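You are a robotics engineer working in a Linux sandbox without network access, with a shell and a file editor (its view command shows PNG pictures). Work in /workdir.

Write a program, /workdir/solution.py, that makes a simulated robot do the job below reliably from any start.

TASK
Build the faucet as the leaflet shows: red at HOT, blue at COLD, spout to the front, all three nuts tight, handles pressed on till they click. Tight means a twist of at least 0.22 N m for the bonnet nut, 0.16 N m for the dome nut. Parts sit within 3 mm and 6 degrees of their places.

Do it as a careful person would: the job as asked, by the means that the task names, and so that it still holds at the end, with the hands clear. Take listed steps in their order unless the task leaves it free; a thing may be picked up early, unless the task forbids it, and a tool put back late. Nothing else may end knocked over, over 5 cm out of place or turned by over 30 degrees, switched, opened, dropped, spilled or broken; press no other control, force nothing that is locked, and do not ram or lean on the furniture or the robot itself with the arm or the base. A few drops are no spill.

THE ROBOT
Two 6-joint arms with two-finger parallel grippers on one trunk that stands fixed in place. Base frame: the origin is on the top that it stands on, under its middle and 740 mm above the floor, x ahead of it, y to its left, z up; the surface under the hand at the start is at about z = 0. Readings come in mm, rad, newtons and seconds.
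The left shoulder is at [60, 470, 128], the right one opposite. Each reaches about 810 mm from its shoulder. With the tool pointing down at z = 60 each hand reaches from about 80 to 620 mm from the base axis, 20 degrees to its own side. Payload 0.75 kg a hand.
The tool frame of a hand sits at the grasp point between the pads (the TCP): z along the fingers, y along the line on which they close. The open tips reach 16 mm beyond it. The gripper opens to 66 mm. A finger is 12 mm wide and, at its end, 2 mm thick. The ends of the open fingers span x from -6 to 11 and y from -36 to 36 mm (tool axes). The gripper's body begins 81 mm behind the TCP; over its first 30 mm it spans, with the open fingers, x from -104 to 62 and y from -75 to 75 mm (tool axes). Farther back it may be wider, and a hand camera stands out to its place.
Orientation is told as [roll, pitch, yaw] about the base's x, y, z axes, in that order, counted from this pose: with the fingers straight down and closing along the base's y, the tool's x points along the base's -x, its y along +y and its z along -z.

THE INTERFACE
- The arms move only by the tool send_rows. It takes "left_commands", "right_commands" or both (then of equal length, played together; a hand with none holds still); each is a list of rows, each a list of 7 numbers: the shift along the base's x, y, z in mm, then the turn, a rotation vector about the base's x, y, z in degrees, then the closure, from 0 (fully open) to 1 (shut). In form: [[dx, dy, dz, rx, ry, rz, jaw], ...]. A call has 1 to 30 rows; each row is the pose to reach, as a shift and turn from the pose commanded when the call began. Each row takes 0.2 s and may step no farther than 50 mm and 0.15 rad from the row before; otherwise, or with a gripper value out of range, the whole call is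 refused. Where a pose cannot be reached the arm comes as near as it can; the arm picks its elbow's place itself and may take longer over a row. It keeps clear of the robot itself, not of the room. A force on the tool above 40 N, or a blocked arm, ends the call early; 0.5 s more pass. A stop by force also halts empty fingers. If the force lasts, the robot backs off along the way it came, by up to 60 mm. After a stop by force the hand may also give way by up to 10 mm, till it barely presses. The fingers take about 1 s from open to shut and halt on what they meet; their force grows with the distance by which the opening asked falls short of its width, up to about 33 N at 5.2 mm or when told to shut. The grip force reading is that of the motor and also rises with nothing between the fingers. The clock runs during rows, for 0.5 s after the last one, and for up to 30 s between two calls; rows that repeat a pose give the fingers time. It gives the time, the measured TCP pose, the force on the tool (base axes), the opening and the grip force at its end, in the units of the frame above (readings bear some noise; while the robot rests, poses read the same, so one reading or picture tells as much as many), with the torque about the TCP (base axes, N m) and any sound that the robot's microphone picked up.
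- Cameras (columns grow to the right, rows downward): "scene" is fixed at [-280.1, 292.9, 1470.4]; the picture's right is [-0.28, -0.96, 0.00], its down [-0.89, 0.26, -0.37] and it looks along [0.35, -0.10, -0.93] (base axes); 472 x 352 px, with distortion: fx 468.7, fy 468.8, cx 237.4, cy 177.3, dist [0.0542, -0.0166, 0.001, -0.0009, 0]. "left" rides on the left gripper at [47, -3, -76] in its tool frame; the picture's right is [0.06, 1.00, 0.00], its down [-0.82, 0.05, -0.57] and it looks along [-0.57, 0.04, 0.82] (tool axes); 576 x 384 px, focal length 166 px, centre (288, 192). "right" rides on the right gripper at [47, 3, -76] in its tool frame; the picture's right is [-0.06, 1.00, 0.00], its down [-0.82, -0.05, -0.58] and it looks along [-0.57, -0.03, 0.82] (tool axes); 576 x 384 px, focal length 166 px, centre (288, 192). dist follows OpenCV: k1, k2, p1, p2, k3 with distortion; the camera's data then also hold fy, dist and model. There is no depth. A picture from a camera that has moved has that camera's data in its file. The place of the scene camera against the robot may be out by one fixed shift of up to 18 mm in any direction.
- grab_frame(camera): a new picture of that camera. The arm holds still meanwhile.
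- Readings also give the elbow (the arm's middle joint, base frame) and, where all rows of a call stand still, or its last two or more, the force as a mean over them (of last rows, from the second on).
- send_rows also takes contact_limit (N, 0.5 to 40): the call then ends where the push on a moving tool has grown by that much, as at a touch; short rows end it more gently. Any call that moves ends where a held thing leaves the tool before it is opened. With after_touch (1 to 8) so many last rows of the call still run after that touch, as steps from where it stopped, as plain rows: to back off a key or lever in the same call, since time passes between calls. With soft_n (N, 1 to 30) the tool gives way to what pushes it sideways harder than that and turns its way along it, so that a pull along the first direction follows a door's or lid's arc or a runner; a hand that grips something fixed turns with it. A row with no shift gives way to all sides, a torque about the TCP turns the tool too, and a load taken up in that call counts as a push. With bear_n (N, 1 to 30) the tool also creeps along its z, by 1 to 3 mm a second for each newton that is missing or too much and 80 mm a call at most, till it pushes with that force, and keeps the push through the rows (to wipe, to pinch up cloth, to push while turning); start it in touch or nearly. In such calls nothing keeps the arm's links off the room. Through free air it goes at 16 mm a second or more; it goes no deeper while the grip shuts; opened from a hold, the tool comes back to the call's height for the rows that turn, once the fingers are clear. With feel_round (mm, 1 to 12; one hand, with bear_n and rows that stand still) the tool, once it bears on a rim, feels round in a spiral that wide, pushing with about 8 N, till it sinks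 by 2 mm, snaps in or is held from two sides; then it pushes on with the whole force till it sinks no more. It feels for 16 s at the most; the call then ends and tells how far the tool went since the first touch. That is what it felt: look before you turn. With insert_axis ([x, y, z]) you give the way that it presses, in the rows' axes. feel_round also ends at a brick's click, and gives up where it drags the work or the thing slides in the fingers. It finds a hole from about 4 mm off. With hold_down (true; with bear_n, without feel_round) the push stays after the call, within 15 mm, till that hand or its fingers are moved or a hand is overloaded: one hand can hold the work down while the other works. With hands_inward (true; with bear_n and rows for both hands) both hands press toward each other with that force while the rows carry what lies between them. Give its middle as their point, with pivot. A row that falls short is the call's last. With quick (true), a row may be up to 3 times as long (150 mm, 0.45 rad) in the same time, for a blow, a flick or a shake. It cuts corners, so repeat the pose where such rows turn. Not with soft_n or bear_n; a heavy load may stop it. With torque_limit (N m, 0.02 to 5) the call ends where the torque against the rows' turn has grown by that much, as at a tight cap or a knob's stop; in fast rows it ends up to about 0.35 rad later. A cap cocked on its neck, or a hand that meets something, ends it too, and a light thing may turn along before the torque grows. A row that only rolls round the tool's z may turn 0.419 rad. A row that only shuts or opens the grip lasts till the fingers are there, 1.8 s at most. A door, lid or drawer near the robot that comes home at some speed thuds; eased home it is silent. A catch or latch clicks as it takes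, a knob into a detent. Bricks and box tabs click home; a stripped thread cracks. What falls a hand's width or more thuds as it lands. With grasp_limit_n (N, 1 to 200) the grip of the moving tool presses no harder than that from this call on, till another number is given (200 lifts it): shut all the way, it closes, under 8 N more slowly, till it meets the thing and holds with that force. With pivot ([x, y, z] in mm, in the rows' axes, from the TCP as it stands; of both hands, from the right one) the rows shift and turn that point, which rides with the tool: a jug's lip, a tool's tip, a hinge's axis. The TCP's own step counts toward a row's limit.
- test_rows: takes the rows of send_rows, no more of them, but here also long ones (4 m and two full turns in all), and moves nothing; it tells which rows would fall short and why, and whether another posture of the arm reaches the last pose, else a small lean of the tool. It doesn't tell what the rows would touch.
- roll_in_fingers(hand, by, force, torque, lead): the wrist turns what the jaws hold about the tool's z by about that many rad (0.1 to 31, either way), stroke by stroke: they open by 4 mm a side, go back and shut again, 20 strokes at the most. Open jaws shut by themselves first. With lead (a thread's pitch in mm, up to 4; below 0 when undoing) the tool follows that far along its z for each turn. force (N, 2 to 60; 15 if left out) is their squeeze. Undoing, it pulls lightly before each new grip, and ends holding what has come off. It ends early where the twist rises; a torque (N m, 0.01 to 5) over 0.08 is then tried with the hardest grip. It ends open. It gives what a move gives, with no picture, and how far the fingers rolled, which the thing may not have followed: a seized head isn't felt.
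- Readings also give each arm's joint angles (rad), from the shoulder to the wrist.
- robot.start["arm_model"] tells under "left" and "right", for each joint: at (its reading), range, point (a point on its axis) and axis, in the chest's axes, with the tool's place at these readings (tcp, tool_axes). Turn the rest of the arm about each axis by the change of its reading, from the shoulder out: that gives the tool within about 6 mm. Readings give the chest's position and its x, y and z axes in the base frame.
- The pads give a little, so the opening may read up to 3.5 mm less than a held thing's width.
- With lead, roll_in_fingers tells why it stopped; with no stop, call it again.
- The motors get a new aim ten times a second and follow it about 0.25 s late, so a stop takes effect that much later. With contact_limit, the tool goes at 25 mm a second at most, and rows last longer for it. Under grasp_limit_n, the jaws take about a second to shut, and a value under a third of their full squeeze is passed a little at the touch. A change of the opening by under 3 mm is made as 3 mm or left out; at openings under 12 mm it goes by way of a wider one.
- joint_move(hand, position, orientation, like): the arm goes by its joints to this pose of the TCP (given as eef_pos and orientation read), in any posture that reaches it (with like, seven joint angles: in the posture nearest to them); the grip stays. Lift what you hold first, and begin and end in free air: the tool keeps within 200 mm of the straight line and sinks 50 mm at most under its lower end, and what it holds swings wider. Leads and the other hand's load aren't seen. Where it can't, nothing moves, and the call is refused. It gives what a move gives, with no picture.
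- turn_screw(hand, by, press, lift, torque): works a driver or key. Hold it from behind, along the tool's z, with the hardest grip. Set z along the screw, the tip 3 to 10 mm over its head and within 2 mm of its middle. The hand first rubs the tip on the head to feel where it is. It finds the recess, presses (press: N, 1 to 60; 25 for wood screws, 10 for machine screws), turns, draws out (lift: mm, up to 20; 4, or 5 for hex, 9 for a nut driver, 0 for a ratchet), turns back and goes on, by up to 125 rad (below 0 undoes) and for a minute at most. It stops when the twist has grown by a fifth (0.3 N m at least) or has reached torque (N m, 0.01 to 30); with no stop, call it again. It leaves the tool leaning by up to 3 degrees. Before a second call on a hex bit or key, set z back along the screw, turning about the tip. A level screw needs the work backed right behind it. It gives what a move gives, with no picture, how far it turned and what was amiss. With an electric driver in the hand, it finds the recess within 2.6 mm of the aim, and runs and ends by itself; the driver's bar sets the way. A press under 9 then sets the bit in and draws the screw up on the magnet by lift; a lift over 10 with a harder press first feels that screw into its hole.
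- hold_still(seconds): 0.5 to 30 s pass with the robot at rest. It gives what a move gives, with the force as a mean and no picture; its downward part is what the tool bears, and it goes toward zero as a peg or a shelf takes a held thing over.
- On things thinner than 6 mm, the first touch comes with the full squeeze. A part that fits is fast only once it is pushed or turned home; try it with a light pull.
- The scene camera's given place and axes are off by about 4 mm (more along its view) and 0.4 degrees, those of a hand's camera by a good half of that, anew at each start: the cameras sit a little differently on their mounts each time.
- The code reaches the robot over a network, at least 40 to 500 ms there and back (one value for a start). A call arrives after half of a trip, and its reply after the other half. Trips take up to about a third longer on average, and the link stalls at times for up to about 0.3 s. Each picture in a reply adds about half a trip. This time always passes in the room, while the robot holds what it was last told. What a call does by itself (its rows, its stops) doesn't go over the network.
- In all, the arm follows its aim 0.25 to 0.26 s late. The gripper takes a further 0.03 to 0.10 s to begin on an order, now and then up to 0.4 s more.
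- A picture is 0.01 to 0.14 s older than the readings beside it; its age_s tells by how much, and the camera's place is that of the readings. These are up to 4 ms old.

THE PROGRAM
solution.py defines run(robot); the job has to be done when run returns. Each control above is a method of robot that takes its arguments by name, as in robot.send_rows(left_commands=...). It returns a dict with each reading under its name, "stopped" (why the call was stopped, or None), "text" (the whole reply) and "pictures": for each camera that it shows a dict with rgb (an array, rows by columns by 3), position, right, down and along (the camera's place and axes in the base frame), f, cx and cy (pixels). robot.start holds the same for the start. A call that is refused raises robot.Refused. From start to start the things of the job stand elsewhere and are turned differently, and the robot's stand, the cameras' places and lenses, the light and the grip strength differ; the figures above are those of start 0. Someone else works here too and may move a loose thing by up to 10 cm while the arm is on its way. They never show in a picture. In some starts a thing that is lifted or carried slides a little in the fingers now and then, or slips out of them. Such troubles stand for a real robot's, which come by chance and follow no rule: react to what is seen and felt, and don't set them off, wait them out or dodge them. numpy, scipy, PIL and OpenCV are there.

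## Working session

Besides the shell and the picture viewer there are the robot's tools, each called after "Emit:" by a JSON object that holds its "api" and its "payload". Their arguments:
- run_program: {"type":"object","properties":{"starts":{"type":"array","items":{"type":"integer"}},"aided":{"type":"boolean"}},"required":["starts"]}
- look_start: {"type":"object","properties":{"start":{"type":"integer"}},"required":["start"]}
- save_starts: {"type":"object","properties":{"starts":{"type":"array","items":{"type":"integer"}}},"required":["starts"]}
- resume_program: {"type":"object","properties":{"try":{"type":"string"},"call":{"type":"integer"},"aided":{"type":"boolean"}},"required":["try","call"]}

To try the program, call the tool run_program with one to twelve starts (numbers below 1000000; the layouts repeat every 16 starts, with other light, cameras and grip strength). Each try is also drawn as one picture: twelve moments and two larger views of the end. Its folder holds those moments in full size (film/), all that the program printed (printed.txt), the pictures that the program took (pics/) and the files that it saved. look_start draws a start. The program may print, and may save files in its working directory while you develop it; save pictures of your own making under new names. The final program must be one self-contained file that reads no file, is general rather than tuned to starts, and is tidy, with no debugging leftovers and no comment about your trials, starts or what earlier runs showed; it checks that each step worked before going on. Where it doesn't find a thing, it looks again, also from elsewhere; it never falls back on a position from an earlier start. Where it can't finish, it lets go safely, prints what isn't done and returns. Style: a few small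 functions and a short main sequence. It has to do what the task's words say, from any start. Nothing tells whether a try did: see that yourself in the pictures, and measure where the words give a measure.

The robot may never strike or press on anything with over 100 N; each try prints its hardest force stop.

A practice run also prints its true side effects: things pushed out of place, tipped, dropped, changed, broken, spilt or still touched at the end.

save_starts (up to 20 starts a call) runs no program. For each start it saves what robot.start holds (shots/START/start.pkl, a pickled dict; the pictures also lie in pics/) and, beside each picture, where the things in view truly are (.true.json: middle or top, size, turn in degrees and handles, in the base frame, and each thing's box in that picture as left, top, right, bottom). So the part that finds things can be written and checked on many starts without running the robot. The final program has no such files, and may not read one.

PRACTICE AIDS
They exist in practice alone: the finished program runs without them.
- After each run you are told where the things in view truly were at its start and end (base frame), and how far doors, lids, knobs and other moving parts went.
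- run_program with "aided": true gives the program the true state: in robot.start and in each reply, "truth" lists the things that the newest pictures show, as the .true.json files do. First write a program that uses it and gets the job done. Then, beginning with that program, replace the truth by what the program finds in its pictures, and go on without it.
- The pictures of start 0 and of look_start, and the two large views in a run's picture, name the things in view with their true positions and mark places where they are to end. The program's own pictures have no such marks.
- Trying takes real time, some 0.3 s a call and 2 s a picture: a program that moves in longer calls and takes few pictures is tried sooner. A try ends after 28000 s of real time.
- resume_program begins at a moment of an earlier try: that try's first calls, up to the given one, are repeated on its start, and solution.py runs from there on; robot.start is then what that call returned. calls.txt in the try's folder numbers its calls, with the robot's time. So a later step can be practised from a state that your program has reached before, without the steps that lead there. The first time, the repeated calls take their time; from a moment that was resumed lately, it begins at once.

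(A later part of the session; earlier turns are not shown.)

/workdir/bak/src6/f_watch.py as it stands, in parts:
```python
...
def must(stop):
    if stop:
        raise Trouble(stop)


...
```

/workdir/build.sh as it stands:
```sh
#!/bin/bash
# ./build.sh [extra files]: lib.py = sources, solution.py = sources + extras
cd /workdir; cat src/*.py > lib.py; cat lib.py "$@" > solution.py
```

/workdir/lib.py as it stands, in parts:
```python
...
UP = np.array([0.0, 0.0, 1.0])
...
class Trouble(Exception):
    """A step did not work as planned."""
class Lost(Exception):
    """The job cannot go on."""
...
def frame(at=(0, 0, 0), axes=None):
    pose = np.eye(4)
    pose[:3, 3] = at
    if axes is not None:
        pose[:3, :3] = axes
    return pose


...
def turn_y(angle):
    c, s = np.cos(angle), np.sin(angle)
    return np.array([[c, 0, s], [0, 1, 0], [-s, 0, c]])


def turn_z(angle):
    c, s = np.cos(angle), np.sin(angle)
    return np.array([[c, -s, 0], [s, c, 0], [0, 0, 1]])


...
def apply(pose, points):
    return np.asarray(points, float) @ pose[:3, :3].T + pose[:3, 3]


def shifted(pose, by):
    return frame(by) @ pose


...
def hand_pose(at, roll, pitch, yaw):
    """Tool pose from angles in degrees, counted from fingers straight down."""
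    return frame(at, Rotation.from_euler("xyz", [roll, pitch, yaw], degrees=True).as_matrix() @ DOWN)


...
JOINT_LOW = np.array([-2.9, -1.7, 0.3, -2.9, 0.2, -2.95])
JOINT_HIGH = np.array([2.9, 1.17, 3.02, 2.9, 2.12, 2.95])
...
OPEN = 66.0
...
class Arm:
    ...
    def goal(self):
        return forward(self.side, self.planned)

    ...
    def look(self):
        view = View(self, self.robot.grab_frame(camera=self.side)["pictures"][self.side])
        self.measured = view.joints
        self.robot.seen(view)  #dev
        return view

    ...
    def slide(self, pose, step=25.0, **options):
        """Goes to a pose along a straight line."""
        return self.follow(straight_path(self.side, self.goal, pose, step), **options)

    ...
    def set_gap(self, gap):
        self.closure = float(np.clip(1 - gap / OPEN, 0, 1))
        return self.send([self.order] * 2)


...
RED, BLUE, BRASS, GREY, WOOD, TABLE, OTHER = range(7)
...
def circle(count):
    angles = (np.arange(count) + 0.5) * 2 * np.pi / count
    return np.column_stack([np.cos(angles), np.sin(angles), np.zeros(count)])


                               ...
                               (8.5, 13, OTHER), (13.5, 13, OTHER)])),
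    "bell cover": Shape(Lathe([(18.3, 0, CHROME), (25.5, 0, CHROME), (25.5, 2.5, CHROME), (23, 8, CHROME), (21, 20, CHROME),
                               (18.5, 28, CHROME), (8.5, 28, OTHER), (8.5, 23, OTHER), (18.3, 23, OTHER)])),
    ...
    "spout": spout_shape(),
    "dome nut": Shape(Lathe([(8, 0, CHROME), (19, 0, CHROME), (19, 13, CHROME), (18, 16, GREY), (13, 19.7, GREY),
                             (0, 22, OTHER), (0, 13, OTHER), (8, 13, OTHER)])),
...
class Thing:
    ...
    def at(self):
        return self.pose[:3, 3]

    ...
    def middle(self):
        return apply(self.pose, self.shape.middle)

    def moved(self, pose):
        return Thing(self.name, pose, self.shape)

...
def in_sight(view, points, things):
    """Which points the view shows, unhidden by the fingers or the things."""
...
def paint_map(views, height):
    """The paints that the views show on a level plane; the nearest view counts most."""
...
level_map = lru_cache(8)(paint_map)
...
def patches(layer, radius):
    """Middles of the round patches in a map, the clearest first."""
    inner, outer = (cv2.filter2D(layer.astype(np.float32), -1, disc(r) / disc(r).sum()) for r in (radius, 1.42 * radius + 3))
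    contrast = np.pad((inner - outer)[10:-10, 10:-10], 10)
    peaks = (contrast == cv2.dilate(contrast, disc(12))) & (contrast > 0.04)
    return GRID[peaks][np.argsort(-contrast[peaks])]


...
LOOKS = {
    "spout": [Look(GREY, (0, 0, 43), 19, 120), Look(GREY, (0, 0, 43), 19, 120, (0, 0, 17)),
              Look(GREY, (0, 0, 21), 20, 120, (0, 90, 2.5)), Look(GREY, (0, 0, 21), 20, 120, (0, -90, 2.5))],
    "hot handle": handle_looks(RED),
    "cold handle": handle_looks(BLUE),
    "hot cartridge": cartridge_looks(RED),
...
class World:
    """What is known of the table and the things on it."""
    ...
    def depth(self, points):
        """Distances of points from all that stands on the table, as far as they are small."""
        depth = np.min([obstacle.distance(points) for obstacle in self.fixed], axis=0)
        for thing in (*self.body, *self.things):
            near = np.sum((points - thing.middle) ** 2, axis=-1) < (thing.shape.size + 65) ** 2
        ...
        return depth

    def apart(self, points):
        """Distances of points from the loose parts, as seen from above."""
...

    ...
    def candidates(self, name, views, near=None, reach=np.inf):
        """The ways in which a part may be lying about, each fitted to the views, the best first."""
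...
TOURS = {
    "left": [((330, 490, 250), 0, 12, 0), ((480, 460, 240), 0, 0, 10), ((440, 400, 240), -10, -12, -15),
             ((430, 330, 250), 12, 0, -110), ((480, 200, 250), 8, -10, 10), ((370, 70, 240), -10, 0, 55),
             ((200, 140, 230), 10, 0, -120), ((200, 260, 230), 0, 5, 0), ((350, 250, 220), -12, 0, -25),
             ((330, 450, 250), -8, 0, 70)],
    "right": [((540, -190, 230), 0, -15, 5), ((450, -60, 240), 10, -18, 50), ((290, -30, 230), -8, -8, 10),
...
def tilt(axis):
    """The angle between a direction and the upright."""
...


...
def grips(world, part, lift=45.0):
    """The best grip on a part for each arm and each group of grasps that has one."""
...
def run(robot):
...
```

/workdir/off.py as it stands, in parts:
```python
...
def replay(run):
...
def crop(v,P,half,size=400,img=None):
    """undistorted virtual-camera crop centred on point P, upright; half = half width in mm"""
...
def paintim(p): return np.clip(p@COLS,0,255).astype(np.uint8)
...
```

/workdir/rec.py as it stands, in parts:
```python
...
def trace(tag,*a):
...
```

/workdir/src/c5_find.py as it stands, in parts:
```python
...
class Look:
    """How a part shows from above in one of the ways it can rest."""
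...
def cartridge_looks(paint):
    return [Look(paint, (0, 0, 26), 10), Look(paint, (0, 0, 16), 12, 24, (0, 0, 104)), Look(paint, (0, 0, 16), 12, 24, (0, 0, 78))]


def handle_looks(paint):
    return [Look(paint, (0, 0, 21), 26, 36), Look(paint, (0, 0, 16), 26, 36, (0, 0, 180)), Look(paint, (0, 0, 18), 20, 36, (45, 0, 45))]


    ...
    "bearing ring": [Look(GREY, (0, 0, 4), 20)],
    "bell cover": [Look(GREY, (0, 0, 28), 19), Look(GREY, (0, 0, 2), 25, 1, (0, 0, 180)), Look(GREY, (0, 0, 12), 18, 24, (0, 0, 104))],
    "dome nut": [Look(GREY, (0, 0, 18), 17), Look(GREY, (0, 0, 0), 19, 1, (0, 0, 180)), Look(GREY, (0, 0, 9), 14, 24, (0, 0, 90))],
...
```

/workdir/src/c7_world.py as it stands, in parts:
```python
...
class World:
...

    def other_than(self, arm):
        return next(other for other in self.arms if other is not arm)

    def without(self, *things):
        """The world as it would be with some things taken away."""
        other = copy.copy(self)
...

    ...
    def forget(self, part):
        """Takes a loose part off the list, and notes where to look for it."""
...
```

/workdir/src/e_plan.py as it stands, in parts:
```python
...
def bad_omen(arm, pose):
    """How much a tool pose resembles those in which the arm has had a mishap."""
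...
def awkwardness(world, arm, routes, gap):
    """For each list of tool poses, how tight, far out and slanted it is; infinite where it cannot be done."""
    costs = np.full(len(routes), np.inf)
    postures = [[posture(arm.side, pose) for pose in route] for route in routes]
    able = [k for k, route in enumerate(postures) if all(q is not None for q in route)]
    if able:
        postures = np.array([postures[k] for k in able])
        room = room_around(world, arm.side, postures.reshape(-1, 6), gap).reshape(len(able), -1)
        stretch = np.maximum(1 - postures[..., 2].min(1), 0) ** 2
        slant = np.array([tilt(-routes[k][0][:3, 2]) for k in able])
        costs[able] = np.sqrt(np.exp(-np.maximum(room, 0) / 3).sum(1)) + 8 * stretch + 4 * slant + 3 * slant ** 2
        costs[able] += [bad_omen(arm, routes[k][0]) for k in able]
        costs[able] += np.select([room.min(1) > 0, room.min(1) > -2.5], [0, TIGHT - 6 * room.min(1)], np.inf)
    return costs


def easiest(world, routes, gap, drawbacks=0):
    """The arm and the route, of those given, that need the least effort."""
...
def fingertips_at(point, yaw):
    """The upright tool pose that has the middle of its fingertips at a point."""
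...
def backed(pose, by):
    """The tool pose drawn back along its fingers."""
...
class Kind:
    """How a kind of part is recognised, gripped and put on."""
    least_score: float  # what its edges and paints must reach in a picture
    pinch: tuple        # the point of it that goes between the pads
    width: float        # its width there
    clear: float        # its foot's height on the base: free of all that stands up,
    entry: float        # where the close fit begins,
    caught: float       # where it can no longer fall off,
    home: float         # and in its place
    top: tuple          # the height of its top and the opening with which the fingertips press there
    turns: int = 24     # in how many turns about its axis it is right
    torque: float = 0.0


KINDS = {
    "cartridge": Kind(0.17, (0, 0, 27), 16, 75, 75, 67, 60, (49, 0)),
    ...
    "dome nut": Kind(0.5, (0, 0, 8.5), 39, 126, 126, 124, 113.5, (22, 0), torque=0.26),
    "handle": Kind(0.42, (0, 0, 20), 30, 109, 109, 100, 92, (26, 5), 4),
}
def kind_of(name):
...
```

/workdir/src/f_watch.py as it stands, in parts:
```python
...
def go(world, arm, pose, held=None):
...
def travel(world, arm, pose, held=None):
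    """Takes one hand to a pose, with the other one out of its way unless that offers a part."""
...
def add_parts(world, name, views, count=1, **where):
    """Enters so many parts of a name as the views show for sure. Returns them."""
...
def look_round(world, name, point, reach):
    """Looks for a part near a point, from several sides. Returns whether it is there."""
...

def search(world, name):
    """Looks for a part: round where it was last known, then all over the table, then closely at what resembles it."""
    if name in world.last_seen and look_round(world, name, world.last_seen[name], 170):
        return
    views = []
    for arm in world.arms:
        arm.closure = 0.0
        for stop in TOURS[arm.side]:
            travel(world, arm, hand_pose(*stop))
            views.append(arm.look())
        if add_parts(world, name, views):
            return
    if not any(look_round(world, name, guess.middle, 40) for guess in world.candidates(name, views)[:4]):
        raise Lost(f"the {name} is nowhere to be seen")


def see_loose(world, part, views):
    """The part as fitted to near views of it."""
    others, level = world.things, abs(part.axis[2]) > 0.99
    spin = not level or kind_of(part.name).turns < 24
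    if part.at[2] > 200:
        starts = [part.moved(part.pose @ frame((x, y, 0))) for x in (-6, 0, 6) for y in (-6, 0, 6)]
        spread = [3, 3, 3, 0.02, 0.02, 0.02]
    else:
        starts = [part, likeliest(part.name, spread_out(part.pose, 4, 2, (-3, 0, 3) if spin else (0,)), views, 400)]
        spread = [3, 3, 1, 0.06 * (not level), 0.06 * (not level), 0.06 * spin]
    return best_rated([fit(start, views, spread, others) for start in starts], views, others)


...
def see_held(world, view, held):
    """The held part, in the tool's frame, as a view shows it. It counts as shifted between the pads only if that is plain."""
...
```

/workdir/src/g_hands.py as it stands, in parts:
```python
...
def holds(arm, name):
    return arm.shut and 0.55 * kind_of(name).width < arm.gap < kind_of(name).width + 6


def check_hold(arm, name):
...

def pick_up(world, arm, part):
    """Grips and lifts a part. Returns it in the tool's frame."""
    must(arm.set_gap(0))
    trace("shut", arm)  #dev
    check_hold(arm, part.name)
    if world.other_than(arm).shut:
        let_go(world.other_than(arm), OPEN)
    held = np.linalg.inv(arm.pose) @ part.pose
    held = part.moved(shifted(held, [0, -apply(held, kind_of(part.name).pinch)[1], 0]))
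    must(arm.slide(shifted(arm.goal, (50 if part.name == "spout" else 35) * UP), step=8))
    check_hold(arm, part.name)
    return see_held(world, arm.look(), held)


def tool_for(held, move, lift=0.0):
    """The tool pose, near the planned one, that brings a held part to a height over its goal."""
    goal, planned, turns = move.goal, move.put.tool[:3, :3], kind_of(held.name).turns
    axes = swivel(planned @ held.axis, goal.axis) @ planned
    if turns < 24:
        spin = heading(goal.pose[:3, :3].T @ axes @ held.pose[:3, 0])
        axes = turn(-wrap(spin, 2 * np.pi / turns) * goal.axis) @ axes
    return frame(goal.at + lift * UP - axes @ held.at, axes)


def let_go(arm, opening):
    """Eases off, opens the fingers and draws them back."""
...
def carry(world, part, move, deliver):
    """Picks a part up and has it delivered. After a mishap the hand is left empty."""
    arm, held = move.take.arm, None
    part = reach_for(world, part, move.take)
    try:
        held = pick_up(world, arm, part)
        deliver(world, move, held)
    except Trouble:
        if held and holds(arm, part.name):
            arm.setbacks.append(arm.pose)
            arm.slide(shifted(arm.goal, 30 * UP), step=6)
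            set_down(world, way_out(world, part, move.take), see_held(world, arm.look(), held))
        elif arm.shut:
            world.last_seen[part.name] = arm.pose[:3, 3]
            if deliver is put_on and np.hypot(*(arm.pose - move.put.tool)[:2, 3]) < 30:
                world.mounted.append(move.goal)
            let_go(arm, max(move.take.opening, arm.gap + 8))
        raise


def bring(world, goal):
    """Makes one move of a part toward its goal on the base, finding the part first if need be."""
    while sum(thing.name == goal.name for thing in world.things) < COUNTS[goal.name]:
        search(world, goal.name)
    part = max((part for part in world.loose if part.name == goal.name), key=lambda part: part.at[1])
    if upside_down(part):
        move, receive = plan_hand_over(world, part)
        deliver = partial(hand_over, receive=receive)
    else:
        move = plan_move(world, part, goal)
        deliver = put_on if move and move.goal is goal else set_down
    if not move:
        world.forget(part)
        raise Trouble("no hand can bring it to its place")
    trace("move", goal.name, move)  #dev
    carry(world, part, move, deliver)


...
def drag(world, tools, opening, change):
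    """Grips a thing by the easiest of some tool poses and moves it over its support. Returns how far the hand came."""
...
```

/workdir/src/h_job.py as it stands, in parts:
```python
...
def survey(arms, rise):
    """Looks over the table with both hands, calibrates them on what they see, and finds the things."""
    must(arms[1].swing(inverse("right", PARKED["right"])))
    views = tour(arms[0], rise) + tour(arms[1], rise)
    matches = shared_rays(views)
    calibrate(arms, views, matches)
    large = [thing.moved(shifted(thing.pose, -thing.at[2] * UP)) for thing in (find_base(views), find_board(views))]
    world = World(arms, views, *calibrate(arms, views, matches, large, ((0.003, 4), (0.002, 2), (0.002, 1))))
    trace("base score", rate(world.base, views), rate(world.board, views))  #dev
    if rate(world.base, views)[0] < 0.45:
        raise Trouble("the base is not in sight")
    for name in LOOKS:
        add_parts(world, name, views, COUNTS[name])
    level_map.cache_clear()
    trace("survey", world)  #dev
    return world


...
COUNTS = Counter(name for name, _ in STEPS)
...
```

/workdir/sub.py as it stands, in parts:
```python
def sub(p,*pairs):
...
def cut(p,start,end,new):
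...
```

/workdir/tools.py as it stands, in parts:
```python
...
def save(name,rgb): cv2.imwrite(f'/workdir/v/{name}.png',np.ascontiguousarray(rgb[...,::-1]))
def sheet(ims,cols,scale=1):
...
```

View /workdir/v/t1.png

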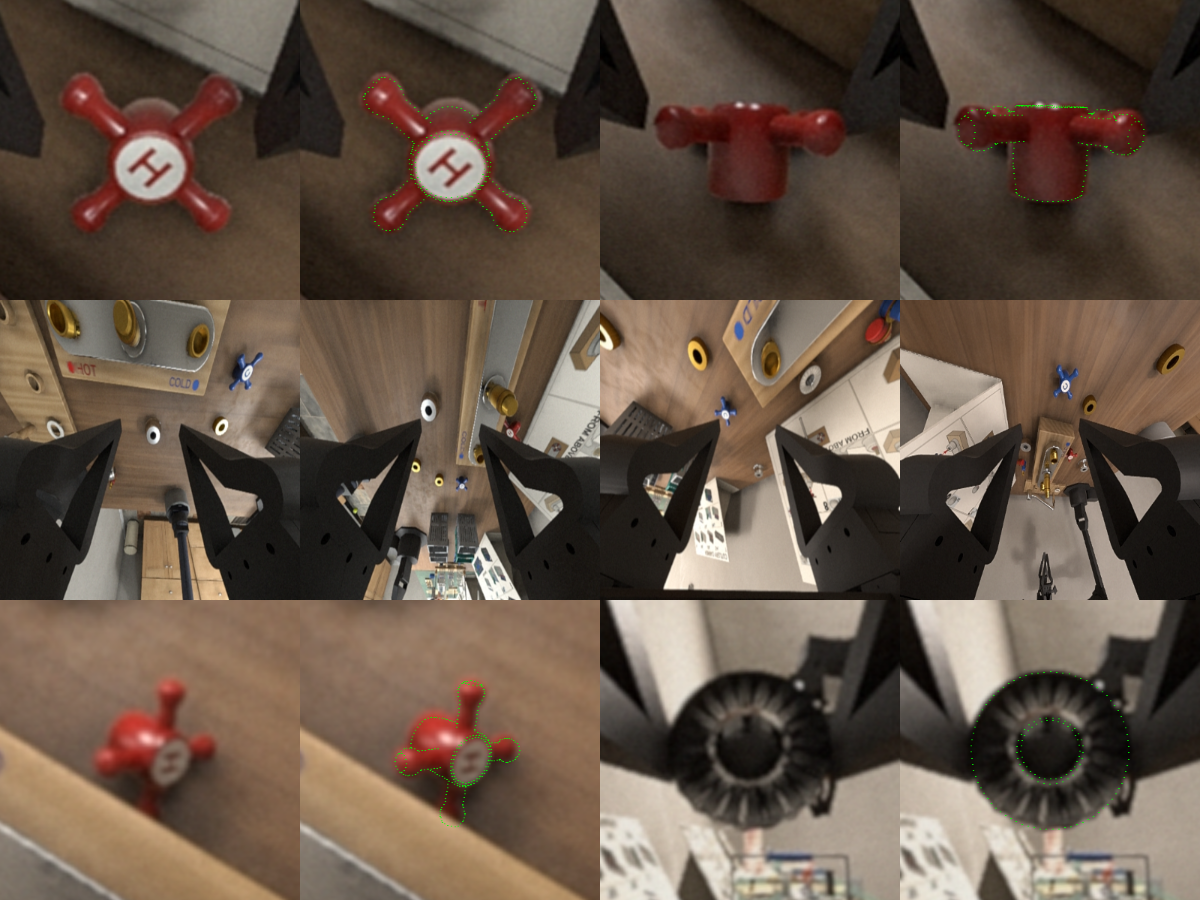

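```bash
cd /workdir && cat mkworld.py plantest.py mock.py sub.py; cat > dbg.py <<'EOF'
"""world of a run at some call, from truth + survey notes"""
from off import *
import lib
lib.trace=lambda *a:None
def world_of(run):
    D,arms,views=replay(run.replace('_','_start'))
    th=[n for n in D['notes'] if n[1]=='things'][0][2]
    T=[Thing(n,p.copy()) for n,p in th]
    w=World([arms['left'],arms['right']],views[:18],T[0],T[1]); w.loose=T[4:]
    return w,views,D
def drop(w,name,near=None):
    ps=[p for p in w.loose if p.name==name]
    w.loose.remove(max(ps,key=lambda p:p.at[1]))
EOF
cat > /tmp/d1.py <<'EOF'
from dbg import *
import sys
w,views,D=world_of('022_8'); drop(w,'dome nut')
for a,b in ((274,278),(274,281),(283,303),(283,320)):
    vs=[v for v in views if a<=v.call<=b]
    print([v.call for v in vs],[(t.middle.round(),round(np.degrees(tilt(t.axis))),np.round(t.score,2)) for t in w.candidates('dome nut',vs)[:4]])
    m=paint_map(vs,20); save(f'm{b}',paintim(m.astype(np.float32)))
    print(patches(m[...,GREY],19)[:12,:2].tolist())
    print(w.depth(np.array([[465,112,22.]])),w.apart(np.array([[465,112,22.]])))
w,views,D=world_of('022_3'); drop(w,'bell cover')
for a,b in ((195,201),(195,203),(205,225),(205,242)):
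    vs=[v for v in views if a<=v.call<=b]
    print([v.call for v in vs],[(t.middle.round(),round(np.degrees(tilt(t.axis))),np.round(t.score,2)) for t in w.candidates('bell cover',vs)[:4]])
    m=paint_map(vs,25); save(f'n{b}',paintim(m.astype(np.float32)))
    print(patches(m[...,GREY],18)[:12,:2].tolist())
    print(w.depth(np.array([[122,263,22.]])),w.apart(np.array([[122,263,22.]])))
vs=sorted([v for v in views if 195<=v.call<=275 and in_sight(v,np.array([[122,263,23.]]),[])[0]],key=lambda v:np.linalg.norm(v.eye-[122,263,23]))[:4]
ims=[crop(v,(122,263,23),50,300)[0] for v in vs]+[crop(v,(122,263,23),50,300,paintim(v.paints/8192.))[0] for v in vs]
w,views,D=world_of('022_8')
vs=sorted([v for v in views if 275<=v.call<=350 and in_sight(v,np.array([[465,112,23.]]),[])[0]],key=lambda v:np.linalg.norm(v.eye-[465,112,23]))[:4]
ims+=[crop(v,(465,112,15),50,300)[0] for v in vs]+[crop(v,(465,112,15),50,300,paintim(v.paints/8192.))[0] for v in vs]
save('t1',sheet(ims,4,1))
EOF
./py /tmp/d1.py
```

```text
from off import *
import sys
for s in map(int,sys.argv[1:]):
    arms,views=tourviews(s)
    T=[Thing(n,p) for n,p in pickle.load(open(f'/workdir/cal/things{s}.pkl','rb'))]
    W=World([],views,T[0],T[1]); W.loose=T[4:]
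    pickle.dump(W,open(f'/workdir/cal/world{s}.pkl','wb'))
from off import *
import sys,time
ORDER=[('hot cartridge',-1),('cold cartridge',1),('bonnet nut',-1),('bonnet nut',1),('bell cover',-1),('bell cover',1),('bearing ring',0),('spout',0),('dome nut',0),('hot handle',-1),('cold handle',1)]
class A: 
    def __init__(s,side): s.side=side; s.setbacks=[]
for s in map(int,sys.argv[1:]):
    W=pickle.load(open(f'/workdir/cal/world{s}.pkl','rb')); W.arms=[A('left'),A('right')]; out=[]; t0=time.time()
    for name,k in ORDER:
        kind=kind_of(name); goal=Thing(name,W.base.pose@frame((k*SEAT_SPACING,0,kind.home),turn_z(-np.pi/2)))
        p=max([p for p in W.loose if p.name==name],key=lambda p:p.at[1])
        o=''.join(w[0] for w in name.split())
        for leg in range(3):
            m=plan_move(W,p,goal)
            if not m: o+=' --'; break
            tl=[np.degrees(tilt(-g.tool[:3,2])) for g in (m.take,m.put)]
            o+=f' {m.take.arm.side[0]}{m.cost:.0f}'+('/%.0f,%.0f'%tuple(tl) if max(tl)>3 else '')
            if m.goal is goal: break
            W=W.without(p).holding(m.goal); p=m.goal; o+='>%d,%d'%tuple(p.at[:2])
        out.append(o); W=W.without(p); W.mounted.append(goal)
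    print(s,'|'.join(out),'%.0fs'%(time.time()-t0),flush=True)
"""ideal robot without vision: smoke test of the motion code"""
import sys,pickle,numpy as np,time,solution as S
from solution import *
from tools import load
class Mock:
    class Refused(Exception): pass
    def __init__(s,n):
        s.start=load(n); s.r={k:v for k,v in s.start.items() if k!='pictures'}; s.t=0; s.calls=0; s.pics=0; s.name=None; s.turn=0
        s.cmd={a:hand_pose(s.r[a+'_eef_pos'],0,0,0) for a in('left','right')}; s.minroom=(99,)
    def send_rows(s,left_commands=None,right_commands=None,torque_limit=None):
        a='left' if left_commands else 'right'; rows=left_commands or right_commands; assert 1<=len(rows)<=30
        p0=prev=s.cmd[a]; stop=None
        for r in rows:
            p=frame(p0[:3,3]+r[:3],turn(np.radians(r[3:6]))@p0[:3,:3])
            assert np.linalg.norm((p-prev)[:3,3])<=50 and angle_between(p,prev)<=.15 and 0<=r[6]<=1
            q=inverse(a,p); assert np.all(q>JOINT_LOW-.11) and np.all(q<JOINT_HIGH+.11),q
            if torque_limit: s.turn+=angle_between(p,prev)
            prev=p
            if torque_limit and s.turn>19: stop='torque'; break
        s.cmd[a]=p; m=forward(a,inverse(a,p)+droop(inverse(a,p)))
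        s.r[a+'_eef_pos']=m[:3,3]; s.r[a+'_orientation']=Rotation.from_matrix(m[:3,:3]@DOWN).as_euler('xyz')
        s.r[a+'_finger_gap']=66*(1-r[6]) if r[6]<1 or not s.name else kind_of(s.name).width-2
        if r[6]<1 and s.turn>19: s.turn=0
        s.r[a+'_ft_torque']=[0,0,.4*(s.turn>19)]
        s.t+=len(rows)*.2+.7; s.calls+=1
        return dict(s.r,stopped=stop,text="",heard="snap")
    def grab_frame(s,camera):
        m=hand_pose(s.r[camera+'_eef_pos'],*np.degrees(s.r[camera+'_orientation']))@s.mount[camera]; s.pics+=1
        return dict(pictures={camera:dict(s.start['pictures'][camera],position=m[:3,3],right=m[:3,0],down=m[:3,1],along=m[:3,2])})
def good(t): t=t.moved(t.pose.copy()); t.score=(1,1); return t
def survey_(arms,rise):
    W=pickle.load(open(f'/workdir/cal/world{n}.pkl','rb')); W.arms=arms; W.base_astray=False; M.mount={a.side:a.mount for a in arms}
    for a in arms: a.swing(inverse(a.side,PARKED[a.side]))
    return W
def inspect_(w,p):
    look_from(w,p.at+15*UP,50,75); t=good(p); c=seen[id(p)]=seen.get(id(p),0)+1
    if c==1: t.pose[2,3]+=5*(kind_of(p.name).torque>0 or p.name=='spout')
    if c==3 and p.name=='spout': t.pose=t.pose@frame(axes=turn_z(.2))
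    return t
def sl(w,p,v): M.name=p.name; return good(p)
S.survey=survey_; S.see_loose=sl; S.see_held=lambda w,v,h:h; S.watch_base=lambda *a:0; S.inspect=inspect_
S.trace=lambda tag,*a:print(tag,end=' ') if tag=='drag' else None
for n in map(int,sys.argv[1:]):
    M=Mock(n); seen={}; t0=time.time(); S.run(M); print(n,'sim %.0f calls %d pics %d cpu %.0f'%(M.t,M.calls,M.pics,time.time()-t0),flush=True)
def sub(p,*pairs):
    p='/workdir/src/'+p; s=open(p).read()
    for a,b in zip(pairs[::2],pairs[1::2]):
        assert s.count(a)==1,(p,s.count(a),a); s=s.replace(a,b)
    open(p,'w').write(s)
def cut(p,start,end,new):
    p='/workdir/src/'+p; s=open(p).read(); a=s.index(start); b=s.index(end,a+1) if end else len(s)
    open(p,'w').write(s[:a]+new+s[b:])
[275, 278] [(array([176., 191.,  11.]), 180, array([0.6, 0.9])), (array([179., 183.,  11.]), 0, array([0.5, 0.7])), (array([654., -61.,  19.]), 90, array([0.4, 0.8])), (array([559., 409.,  11.]), 0, array([0.4, 0.8]))]
[[468.0, 112.0], [640.0, -156.0], [174.0, 192.0], [520.0, 254.0], [570.0, 418.0], [372.0, 92.0], [626.0, 106.0], [664.0, -68.0], [408.0, 132.0], [572.0, 578.0], [242.0, -244.0], [604.0, -46.0]]
[0.8] [0.7]
[275, 278, 281] [(array([176., 191.,  11.]), 180, array([0.6, 0.9])), (array([250., 410.,  23.]), 180, array([0.7, 0.7])), (array([174., 411.,  23.]), 180, array([0.5, 0.7])), (array([173., 187.,  11.]), 0, array([0.5, 0.8]))]
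[[468.0, 112.0], [640.0, -156.0], [234.0, 454.0], [174.0, 192.0], [336.0, 204.0], [378.0, 316.0], [322.0, 586.0], [520.0, 254.0], [570.0, 418.0], [250.0, 590.0], [332.0, 112.0], [374.0, 240.0]]
[0.8] [0.7]
[284, 286, 288, 290, 292, 294, 297, 299, 301, 303] [(array([181., 180.,  11.]), 180, array([0.8, 0.8])), (array([179., 178.,  11.]), 0, array([0.7, 0.8])), (array([ 417., -247.,   11.]), 180, array([0.5, 0.8])), (array([177., 178.,  19.]), 86, array([0.5, 0.8]))]
[[466.0, 112.0], [180.0, 180.0], [642.0, -156.0], [240.0, 440.0], [66.0, 380.0], [274.0, -248.0], [228.0, -250.0], [16.0, 4.0], [416.0, -242.0], [380.0, -80.0], [38.0, 638.0], [36.0, 436.0]]
[0.8] [0.7]
[284, 286, 288, 290, 292, 294, 297, 299, 301, 303, 306, 308, 310, 312, 314, 316, 318, 320] [(array([181., 180.,  11.]), 180, array([0.7, 0.8])), (array([179., 178.,  11.]), 0, array([0.7, 0.8])), (array([ 280., -263.,   18.]), 90, array([0.4, 1. ])), (array([ 439., -294.,   11.]), 0, array([0.4, 0.9]))]
[[466.0, 112.0], [180.0, 180.0], [640.0, -152.0], [240.0, 440.0], [38.0, 364.0], [284.0, -264.0], [530.0, 312.0], [48.0, 636.0], [534.0, 370.0], [218.0, -264.0], [152.0, 500.0], [140.0, 512.0]]
[0.8] [0.7]
[199, 201] [(array([347., 194.,  81.]), 108, array([0.4, 1. ])), (array([518., -22.,  22.]), 105, array([0.4, 0.9])), (array([ 366., -243.,   14.]), 180, array([0.4, 0.9])), (array([ 235., -245.,   23.]), 106, array([0.5, 0.8]))]
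[[226.0, 118.0], [518.0, 246.0], [616.0, 36.0], [518.0, -26.0], [400.0, 182.0], [616.0, 58.0], [274.0, -238.0], [220.0, 394.0], [228.0, -240.0], [378.0, 512.0], [366.0, 126.0], [348.0, -78.0]]
[-0.5] [1.]
[199, 201, 203] [(array([518., -22.,  22.]), 105, array([0.4, 0.9])), (array([ 366., -243.,   14.]), 180, array([0.4, 0.9])), (array([ 268., -246.,   14.]), 180, array([0.4, 0.8])), (array([ 276., -237.,   22.]), 103, array([0.3, 0.9]))]
[[226.0, 118.0], [518.0, 246.0], [616.0, 36.0], [518.0, -26.0], [616.0, 58.0], [220.0, 394.0], [378.0, 512.0], [402.0, 268.0], [280.0, -236.0], [404.0, 184.0], [520.0, 194.0], [668.0, 68.0]]
[-0.5] [1.]
[206, 208, 210, 212, 214, 216, 219, 221, 223, 225] [(array([ 373., -231.,   22.]), 103, array([0.4, 0.9])), (array([ 407., -241.,   14.]), 180, array([0.4, 0.9])), (array([ 414., -235.,   22.]), 105, array([0.4, 0.9])), (array([ 372., -238.,   14.]), 180, array([0.4, 0.8]))]
[[118.0, 262.0], [476.0, -66.0], [226.0, 118.0], [220.0, 398.0], [32.0, 632.0], [332.0, -76.0], [8.0, 538.0], [348.0, -78.0], [72.0, 378.0], [530.0, 300.0], [416.0, -232.0], [534.0, 356.0]]
[-0.5] [1.]
[206, 208, 210, 212, 214, 216, 219, 221, 223, 225, 228, 230, 232, 234, 236, 238, 240, 242] [(array([146., 426.,  22.]), 106, array([0.4, 1. ])), (array([104., 383.,  22.]), 107, array([0.4, 1. ])), (array([ 438., -322.,   14.]), 180, array([0.4, 0.9])), (array([ 46., 359.,  21.]), 104, array([0.3, 0.9]))]
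[[226.0, 120.0], [478.0, -76.0], [118.0, 264.0], [220.0, 398.0], [530.0, 298.0], [42.0, 352.0], [534.0, 356.0], [282.0, -264.0], [74.0, 634.0], [530.0, 188.0], [214.0, -264.0], [346.0, -66.0]]
[-0.5] [1.]
```

View /workdir/v/t1.png

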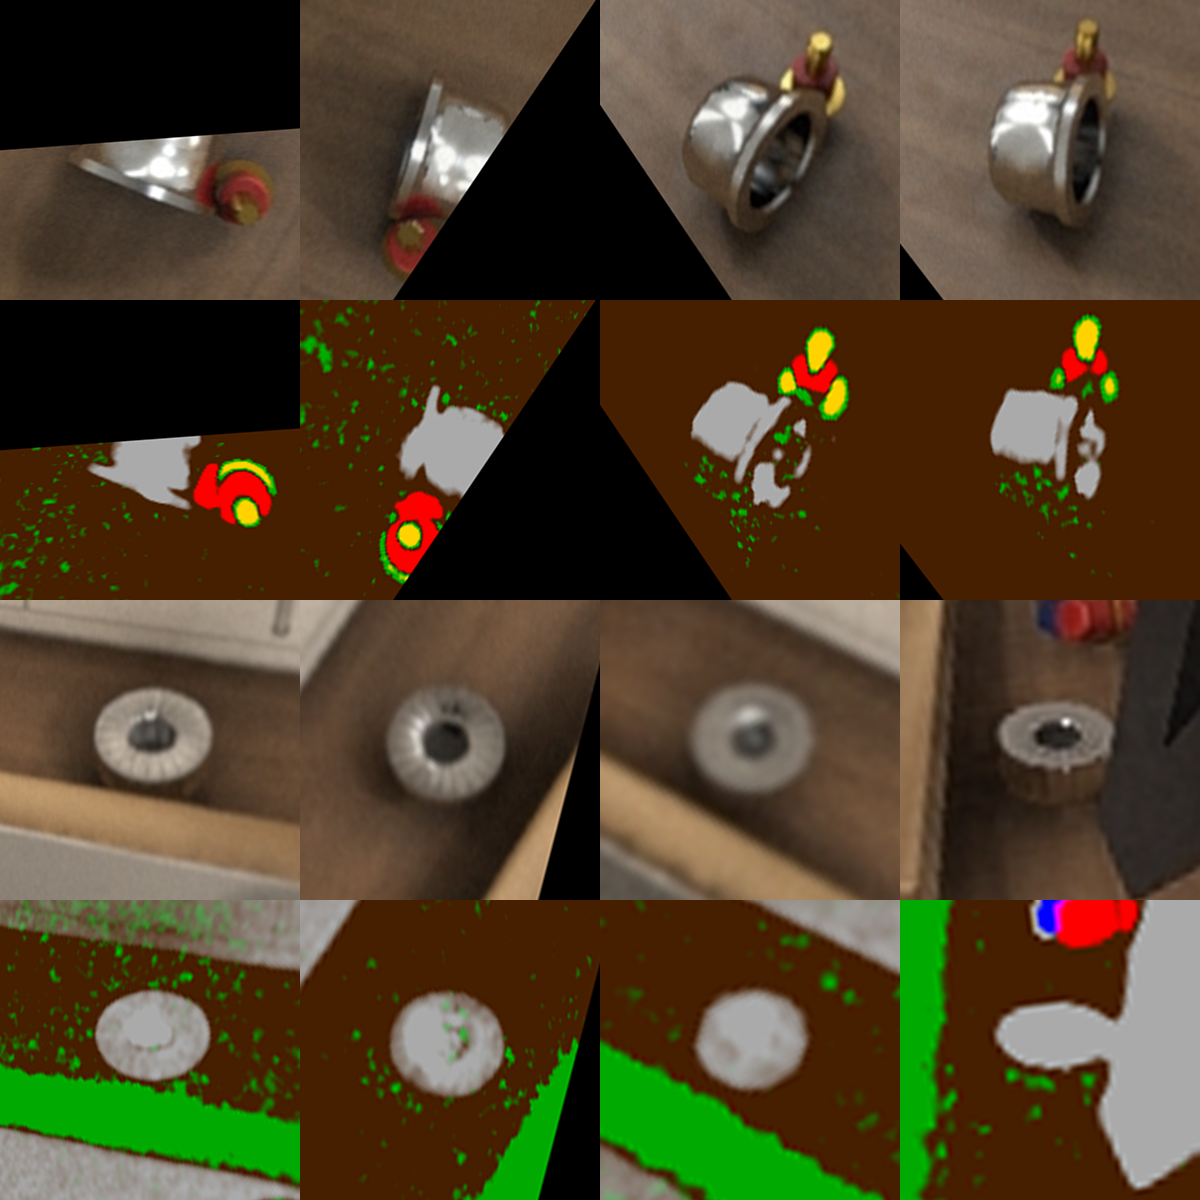

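```bash
cd /workdir && cat > /tmp/e1.py <<'EOF'
from sub import *
sub('c5_find.py','20, 36, (45, 0, 45))','20, 36, (45, 0, 58))','(0, 0, 104)), Look(paint','(0, 0, 104)), Look(paint','18, 24, (0, 0, 104))]','18, 24, (0, 0, 101))]')
EOF
./py /tmp/e1.py; ./build.sh rec.py; cat > /tmp/d2.py <<'EOF'
from dbg import *
import sys
for run,spans in (('022_3',((60,65),(60,67))),('022_8',((58,61),(58,63),(87,90)))):
    w,views,D=world_of(run); drop(w,'hot handle')
    for a,b in spans:
        vs=[v for v in views if a<=v.call<=b]
        c=w.candidates('hot handle',vs)
        print([v.call for v in vs],[(t.middle.round(),round(np.degrees(tilt(t.axis))),np.round(t.score,2)) for t in c[:4]])
p=c[0]; w.loose.append(p)
print(w.base.at, p.at, p.axis)
g=grips(w,p)
for (arm,k),x in g.items(): print(arm.side,k*15,round(x.cost,1),x.opening,np.degrees(tilt(-x.tool[:3,2])).round())
EOF
./py /tmp/d2.py
```

```text
[62, 65] [(array([478., 100.,  17.]), 64, array([0.5, 0.6])), (array([478.,  93.,  13.]), 180, array([0.4, 0.6])), (array([471.,  94.,  13.]), 0, array([0.4, 0.5])), (array([475.,  93.,  13.]), 0, array([0.4, 0.4]))]
[62, 65, 67] [(array([478., 100.,  17.]), 63, array([0.4, 0.6])), (array([466.,  93.,  13.]), 0, array([0.5, 0.5])), (array([477.,  96.,  13.]), 180, array([0.4, 0.6])), (array([449.,  98.,  17.]), 56, array([0.3, 0.2]))]
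[59, 61] [(array([296., 137.,  16.]), 57, array([0.6, 0.9])), (array([300., 142.,  13.]), 180, array([0.3, 0.7])), (array([294., 139.,  13.]), 0, array([0.3, 0.6])), (array([431.,  83.,  57.]), 52, array([0.4, 0.2]))]
[59, 61, 63] [(array([296., 137.,  16.]), 57, array([0.6, 0.9])), (array([300., 142.,  13.]), 180, array([0.3, 0.7])), (array([294., 139.,  13.]), 0, array([0.3, 0.6])), (array([431.,  83.,  57.]), 52, array([0.4, 0.2]))]
[88, 90] [(array([291., 137.,  17.]), 56, array([0.7, 0.8])), (array([287., 133.,  13.]), 180, array([0.4, 0.7])), (array([288., 134.,  13.]), 0, array([0.4, 0.5])), (array([345., 267.,  56.]), 61, array([0.4, 0.1]))]
[374.5 168.7   0. ] [289.4 126.4   9.8] [0.1 0.8 0.6]
```

```bash
cd /workdir && cat > /tmp/e2.py <<'EOF'
from sub import *
sub('e_plan.py',
'''    torque: float = 0.0

''','''    torque: float = 0.0
    slack: float = 6.0  # by how much wider the fingers may find it

''',
'(26, 5), 4),','(26, 5), 4, slack=18),',
'''        costs[able] += [bad_omen(arm, routes[k][0]) for k in able]
''','''        costs[able] += [bad_omen(arm, routes[k][0]) for k in able]
        costs[able] += 10 * np.maximum(0.2 - np.minimum(postures - JOINT_LOW, JOINT_HIGH - postures).min((1, 2)), 0)
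''')
sub('g_hands.py',
'''    return arm.shut and 0.55 * kind_of(name).width < arm.gap < kind_of(name).width + 6
''','''    kind = kind_of(name)
    return arm.shut and 0.55 * kind.width < arm.gap < kind.width + kind.slack
''')
cut('g_hands.py','def pick_up(','def tool_for(','''def grasp_part(world, arm, part):
    """Shuts the fingers on a part, which the other hand then lets go. Returns it in the tool's frame."""
    must(arm.set_gap(0))
    trace("shut", arm)  #dev
    check_hold(arm, part.name)
    if world.other_than(arm).shut:
        let_go(world.other_than(arm), OPEN)
    held = np.linalg.inv(arm.pose) @ part.pose
    return part.moved(shifted(held, [0, -apply(held, kind_of(part.name).pinch)[1], 0]))


def lift_up(world, arm, held):
    """Lifts a gripped part. Returns it as it sits in the fingers then."""
    must(arm.slide(shifted(arm.goal, (50 if held.name == "spout" else 35) * UP), step=8))
    check_hold(arm, held.name)
    return see_held(world, arm.look(), held)


''')
sub('g_hands.py','''        held = pick_up(world, arm, part)
''','''        held = grasp_part(world, arm, part)
        held = lift_up(world, arm, held)
''',
'''    if not move:
        world.forget(part)
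        raise Trouble("no hand can bring it to its place")
''','''    if not move:
        return pull_clear(world, part)
''',
'''def bring(world, goal):''','''def pull_clear(world, part):
    """Drags a part that lies too close to something for a proper grasp toward open table."""
    rest, skin = world.without(part), apply(part.pose, part.shape.points)
    middle = apply(part.pose, kind_of(part.name).pinch) if part.name == "spout" else part.middle
    shift = max(45 * circle(16), key=lambda shift: np.minimum(rest.depth(np.linspace(middle, middle + shift, 5)), 50).mean()
                - 0.1 * np.linalg.norm(middle + shift - [300, 100, 0]))
    tips = frame([*middle[:2], skin[:, 2].min() + 4])
    try:
        drag(world, [tips @ frame(axes=turn_z(yaw) @ turn_y(pitch)) @ fingertips_at((0, 0, 0), 0)
                     for yaw in YAWS for pitch in (-0.4, 0, 0.4)], min(2 * part.shape.size + 8, OPEN), frame(shift))
    finally:
        world.forget(part)


def bring(world, goal):''',
'''    while sum(thing.name == goal.name for thing in world.things) < COUNTS[goal.name]:
        search(world, goal.name)
''','''    if world.missing(goal.name) and not any(part.name == goal.name for part in world.loose):
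        search(world, goal.name)
''')
sub('c7_world.py','''    def other_than(self, arm):''','''    def missing(self, name):
        return COUNTS[name] - sum(thing.name == name for thing in self.things)

    def other_than(self, arm):''')
cut('f_watch.py','def search(','def see_loose(','''def take_stock(world, views):
    """Finds all loose parts anew in views of the whole table."""
    for part in list(world.loose):
        world.forget(part)
    for name in filter(world.missing, LOOKS):
        add_parts(world, name, views, world.missing(name))
    level_map.cache_clear()


def search(world, name):
    """Looks for a part: round where it was last known, then all over the table, then closely at what resembles it."""
    if name in world.last_seen and look_round(world, name, world.last_seen[name], 170):
        return
    views = []
    for arm in world.arms:
        arm.closure = 0.0
        for stop in TOURS[arm.side]:
            travel(world, arm, hand_pose(*stop))
            views.append(arm.look())
    take_stock(world, views)
    guesses = world.candidates(name, views)[:4] if world.missing(name) else []
    if not any(look_round(world, name, guess.middle, 40) for guess in guesses) and world.missing(name):
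        raise Lost(f"the {name} is nowhere to be seen")


''')
sub('h_job.py','''    for name in LOOKS:
        add_parts(world, name, views, COUNTS[name])
    level_map.cache_clear()
''','''    take_stock(world, views)
''')
sub('g_hands.py','''    if world.missing(goal.name) and not any(part.name == goal.name for part in world.loose):
''','''    while world.missing(goal.name):
''')
EOF
./py /tmp/e2.py; ./build.sh rec.py; cat > /tmp/d2.py <<'EOF'
from dbg import *
import sys
w,views,D=world_of('022_8'); drop(w,'hot handle')
vs=[v for v in views if 87<=v.call<=90]
p=w.candidates('hot handle',vs)[0]; w.loose.append(p)
def dr(world,tools,opening,change):
    arm,(tool,high,_)=easiest(world, [[tool, backed(tool, 60), backed(change @ tool, 60)] for tool in tools], opening)
    print(arm.side,tool,change[:3,3],opening)
lib.drag=dr
pull_clear(w,p)
EOF
./py /tmp/d2.py
```

```text
left [[  1.   -0.    0.  288.8]
 [ -0.   -1.    0.  137. ]
 [  0.    0.   -1.   22. ]
 [  0.    0.    0.    1. ]] [-37.4 -25.    0. ] 66.0
```

```bash
cd /workdir && ./build.sh rec.py && timeout 500 ./py mock.py 5 6 2>&1 | tail -5; free -m; cat stats.py
```

```text
drag The faucet is built.
5 sim 894 calls 404 pics 103 cpu 35
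drag drag The faucet is built.
6 sim 948 calls 430 pics 109 cpu 36
               total        used        free      shared  buff/cache   available
Mem:            3984         364        3374          13         482        3620
Swap:              0           0           0
import re,glob,sys,collections,numpy as np
np.set_printoptions(precision=2,suppress=True,linewidth=200)
S=collections.defaultdict(list)
for f in sorted(sum((glob.glob(f'runs/{p}*/trace.txt') or glob.glob(f'runs/{p}*/printed.txt') for p in sys.argv[1:]),[])):
    for l in open(f,errors='ignore'):
        m=re.match(r'#(\d+) (\w+): ([a-z ]+) \[(.*?)\] tilt (\S+) yaw (\S+) score ([\d.]+)/([\d.]+).*?(?:true-seen \[(.*?)\] foot (\S+) tilt (\S+))?( yaw \S+)?$',l.strip())
        if m and m[2] in('loose','inspect','held','base'):
            d=np.array(m[9].split(),float) if m[9] else np.full(3,np.nan)
            S[m[2],m[3].replace('hot ','').replace('cold ','')].append((float(m[7]),float(m[8]),np.hypot(*d[:2]),d[2],f.split('/')[1]+'#'+m[1],float(m[5]),float(m[11] or 'nan')))
for k in sorted(S):
    v=S[k]; a=np.array([x[:4] for x in v])
    print(k,len(v),'edge',np.percentile(a[:,0],[0,10,50]),'paint',np.percentile(a[:,1],[0,10,50]),'dz',np.nanpercentile(a[:,3],[0,50,100]).round(1))
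    for x in sorted(v,key=lambda x:x[0])[:3]:
        if x[0]<0.6 and k[0]!='base': print('      ',x[4],x[0],x[1],'off %.1f dz %.1f'%x[2:4],'tilt',x[5:])
```

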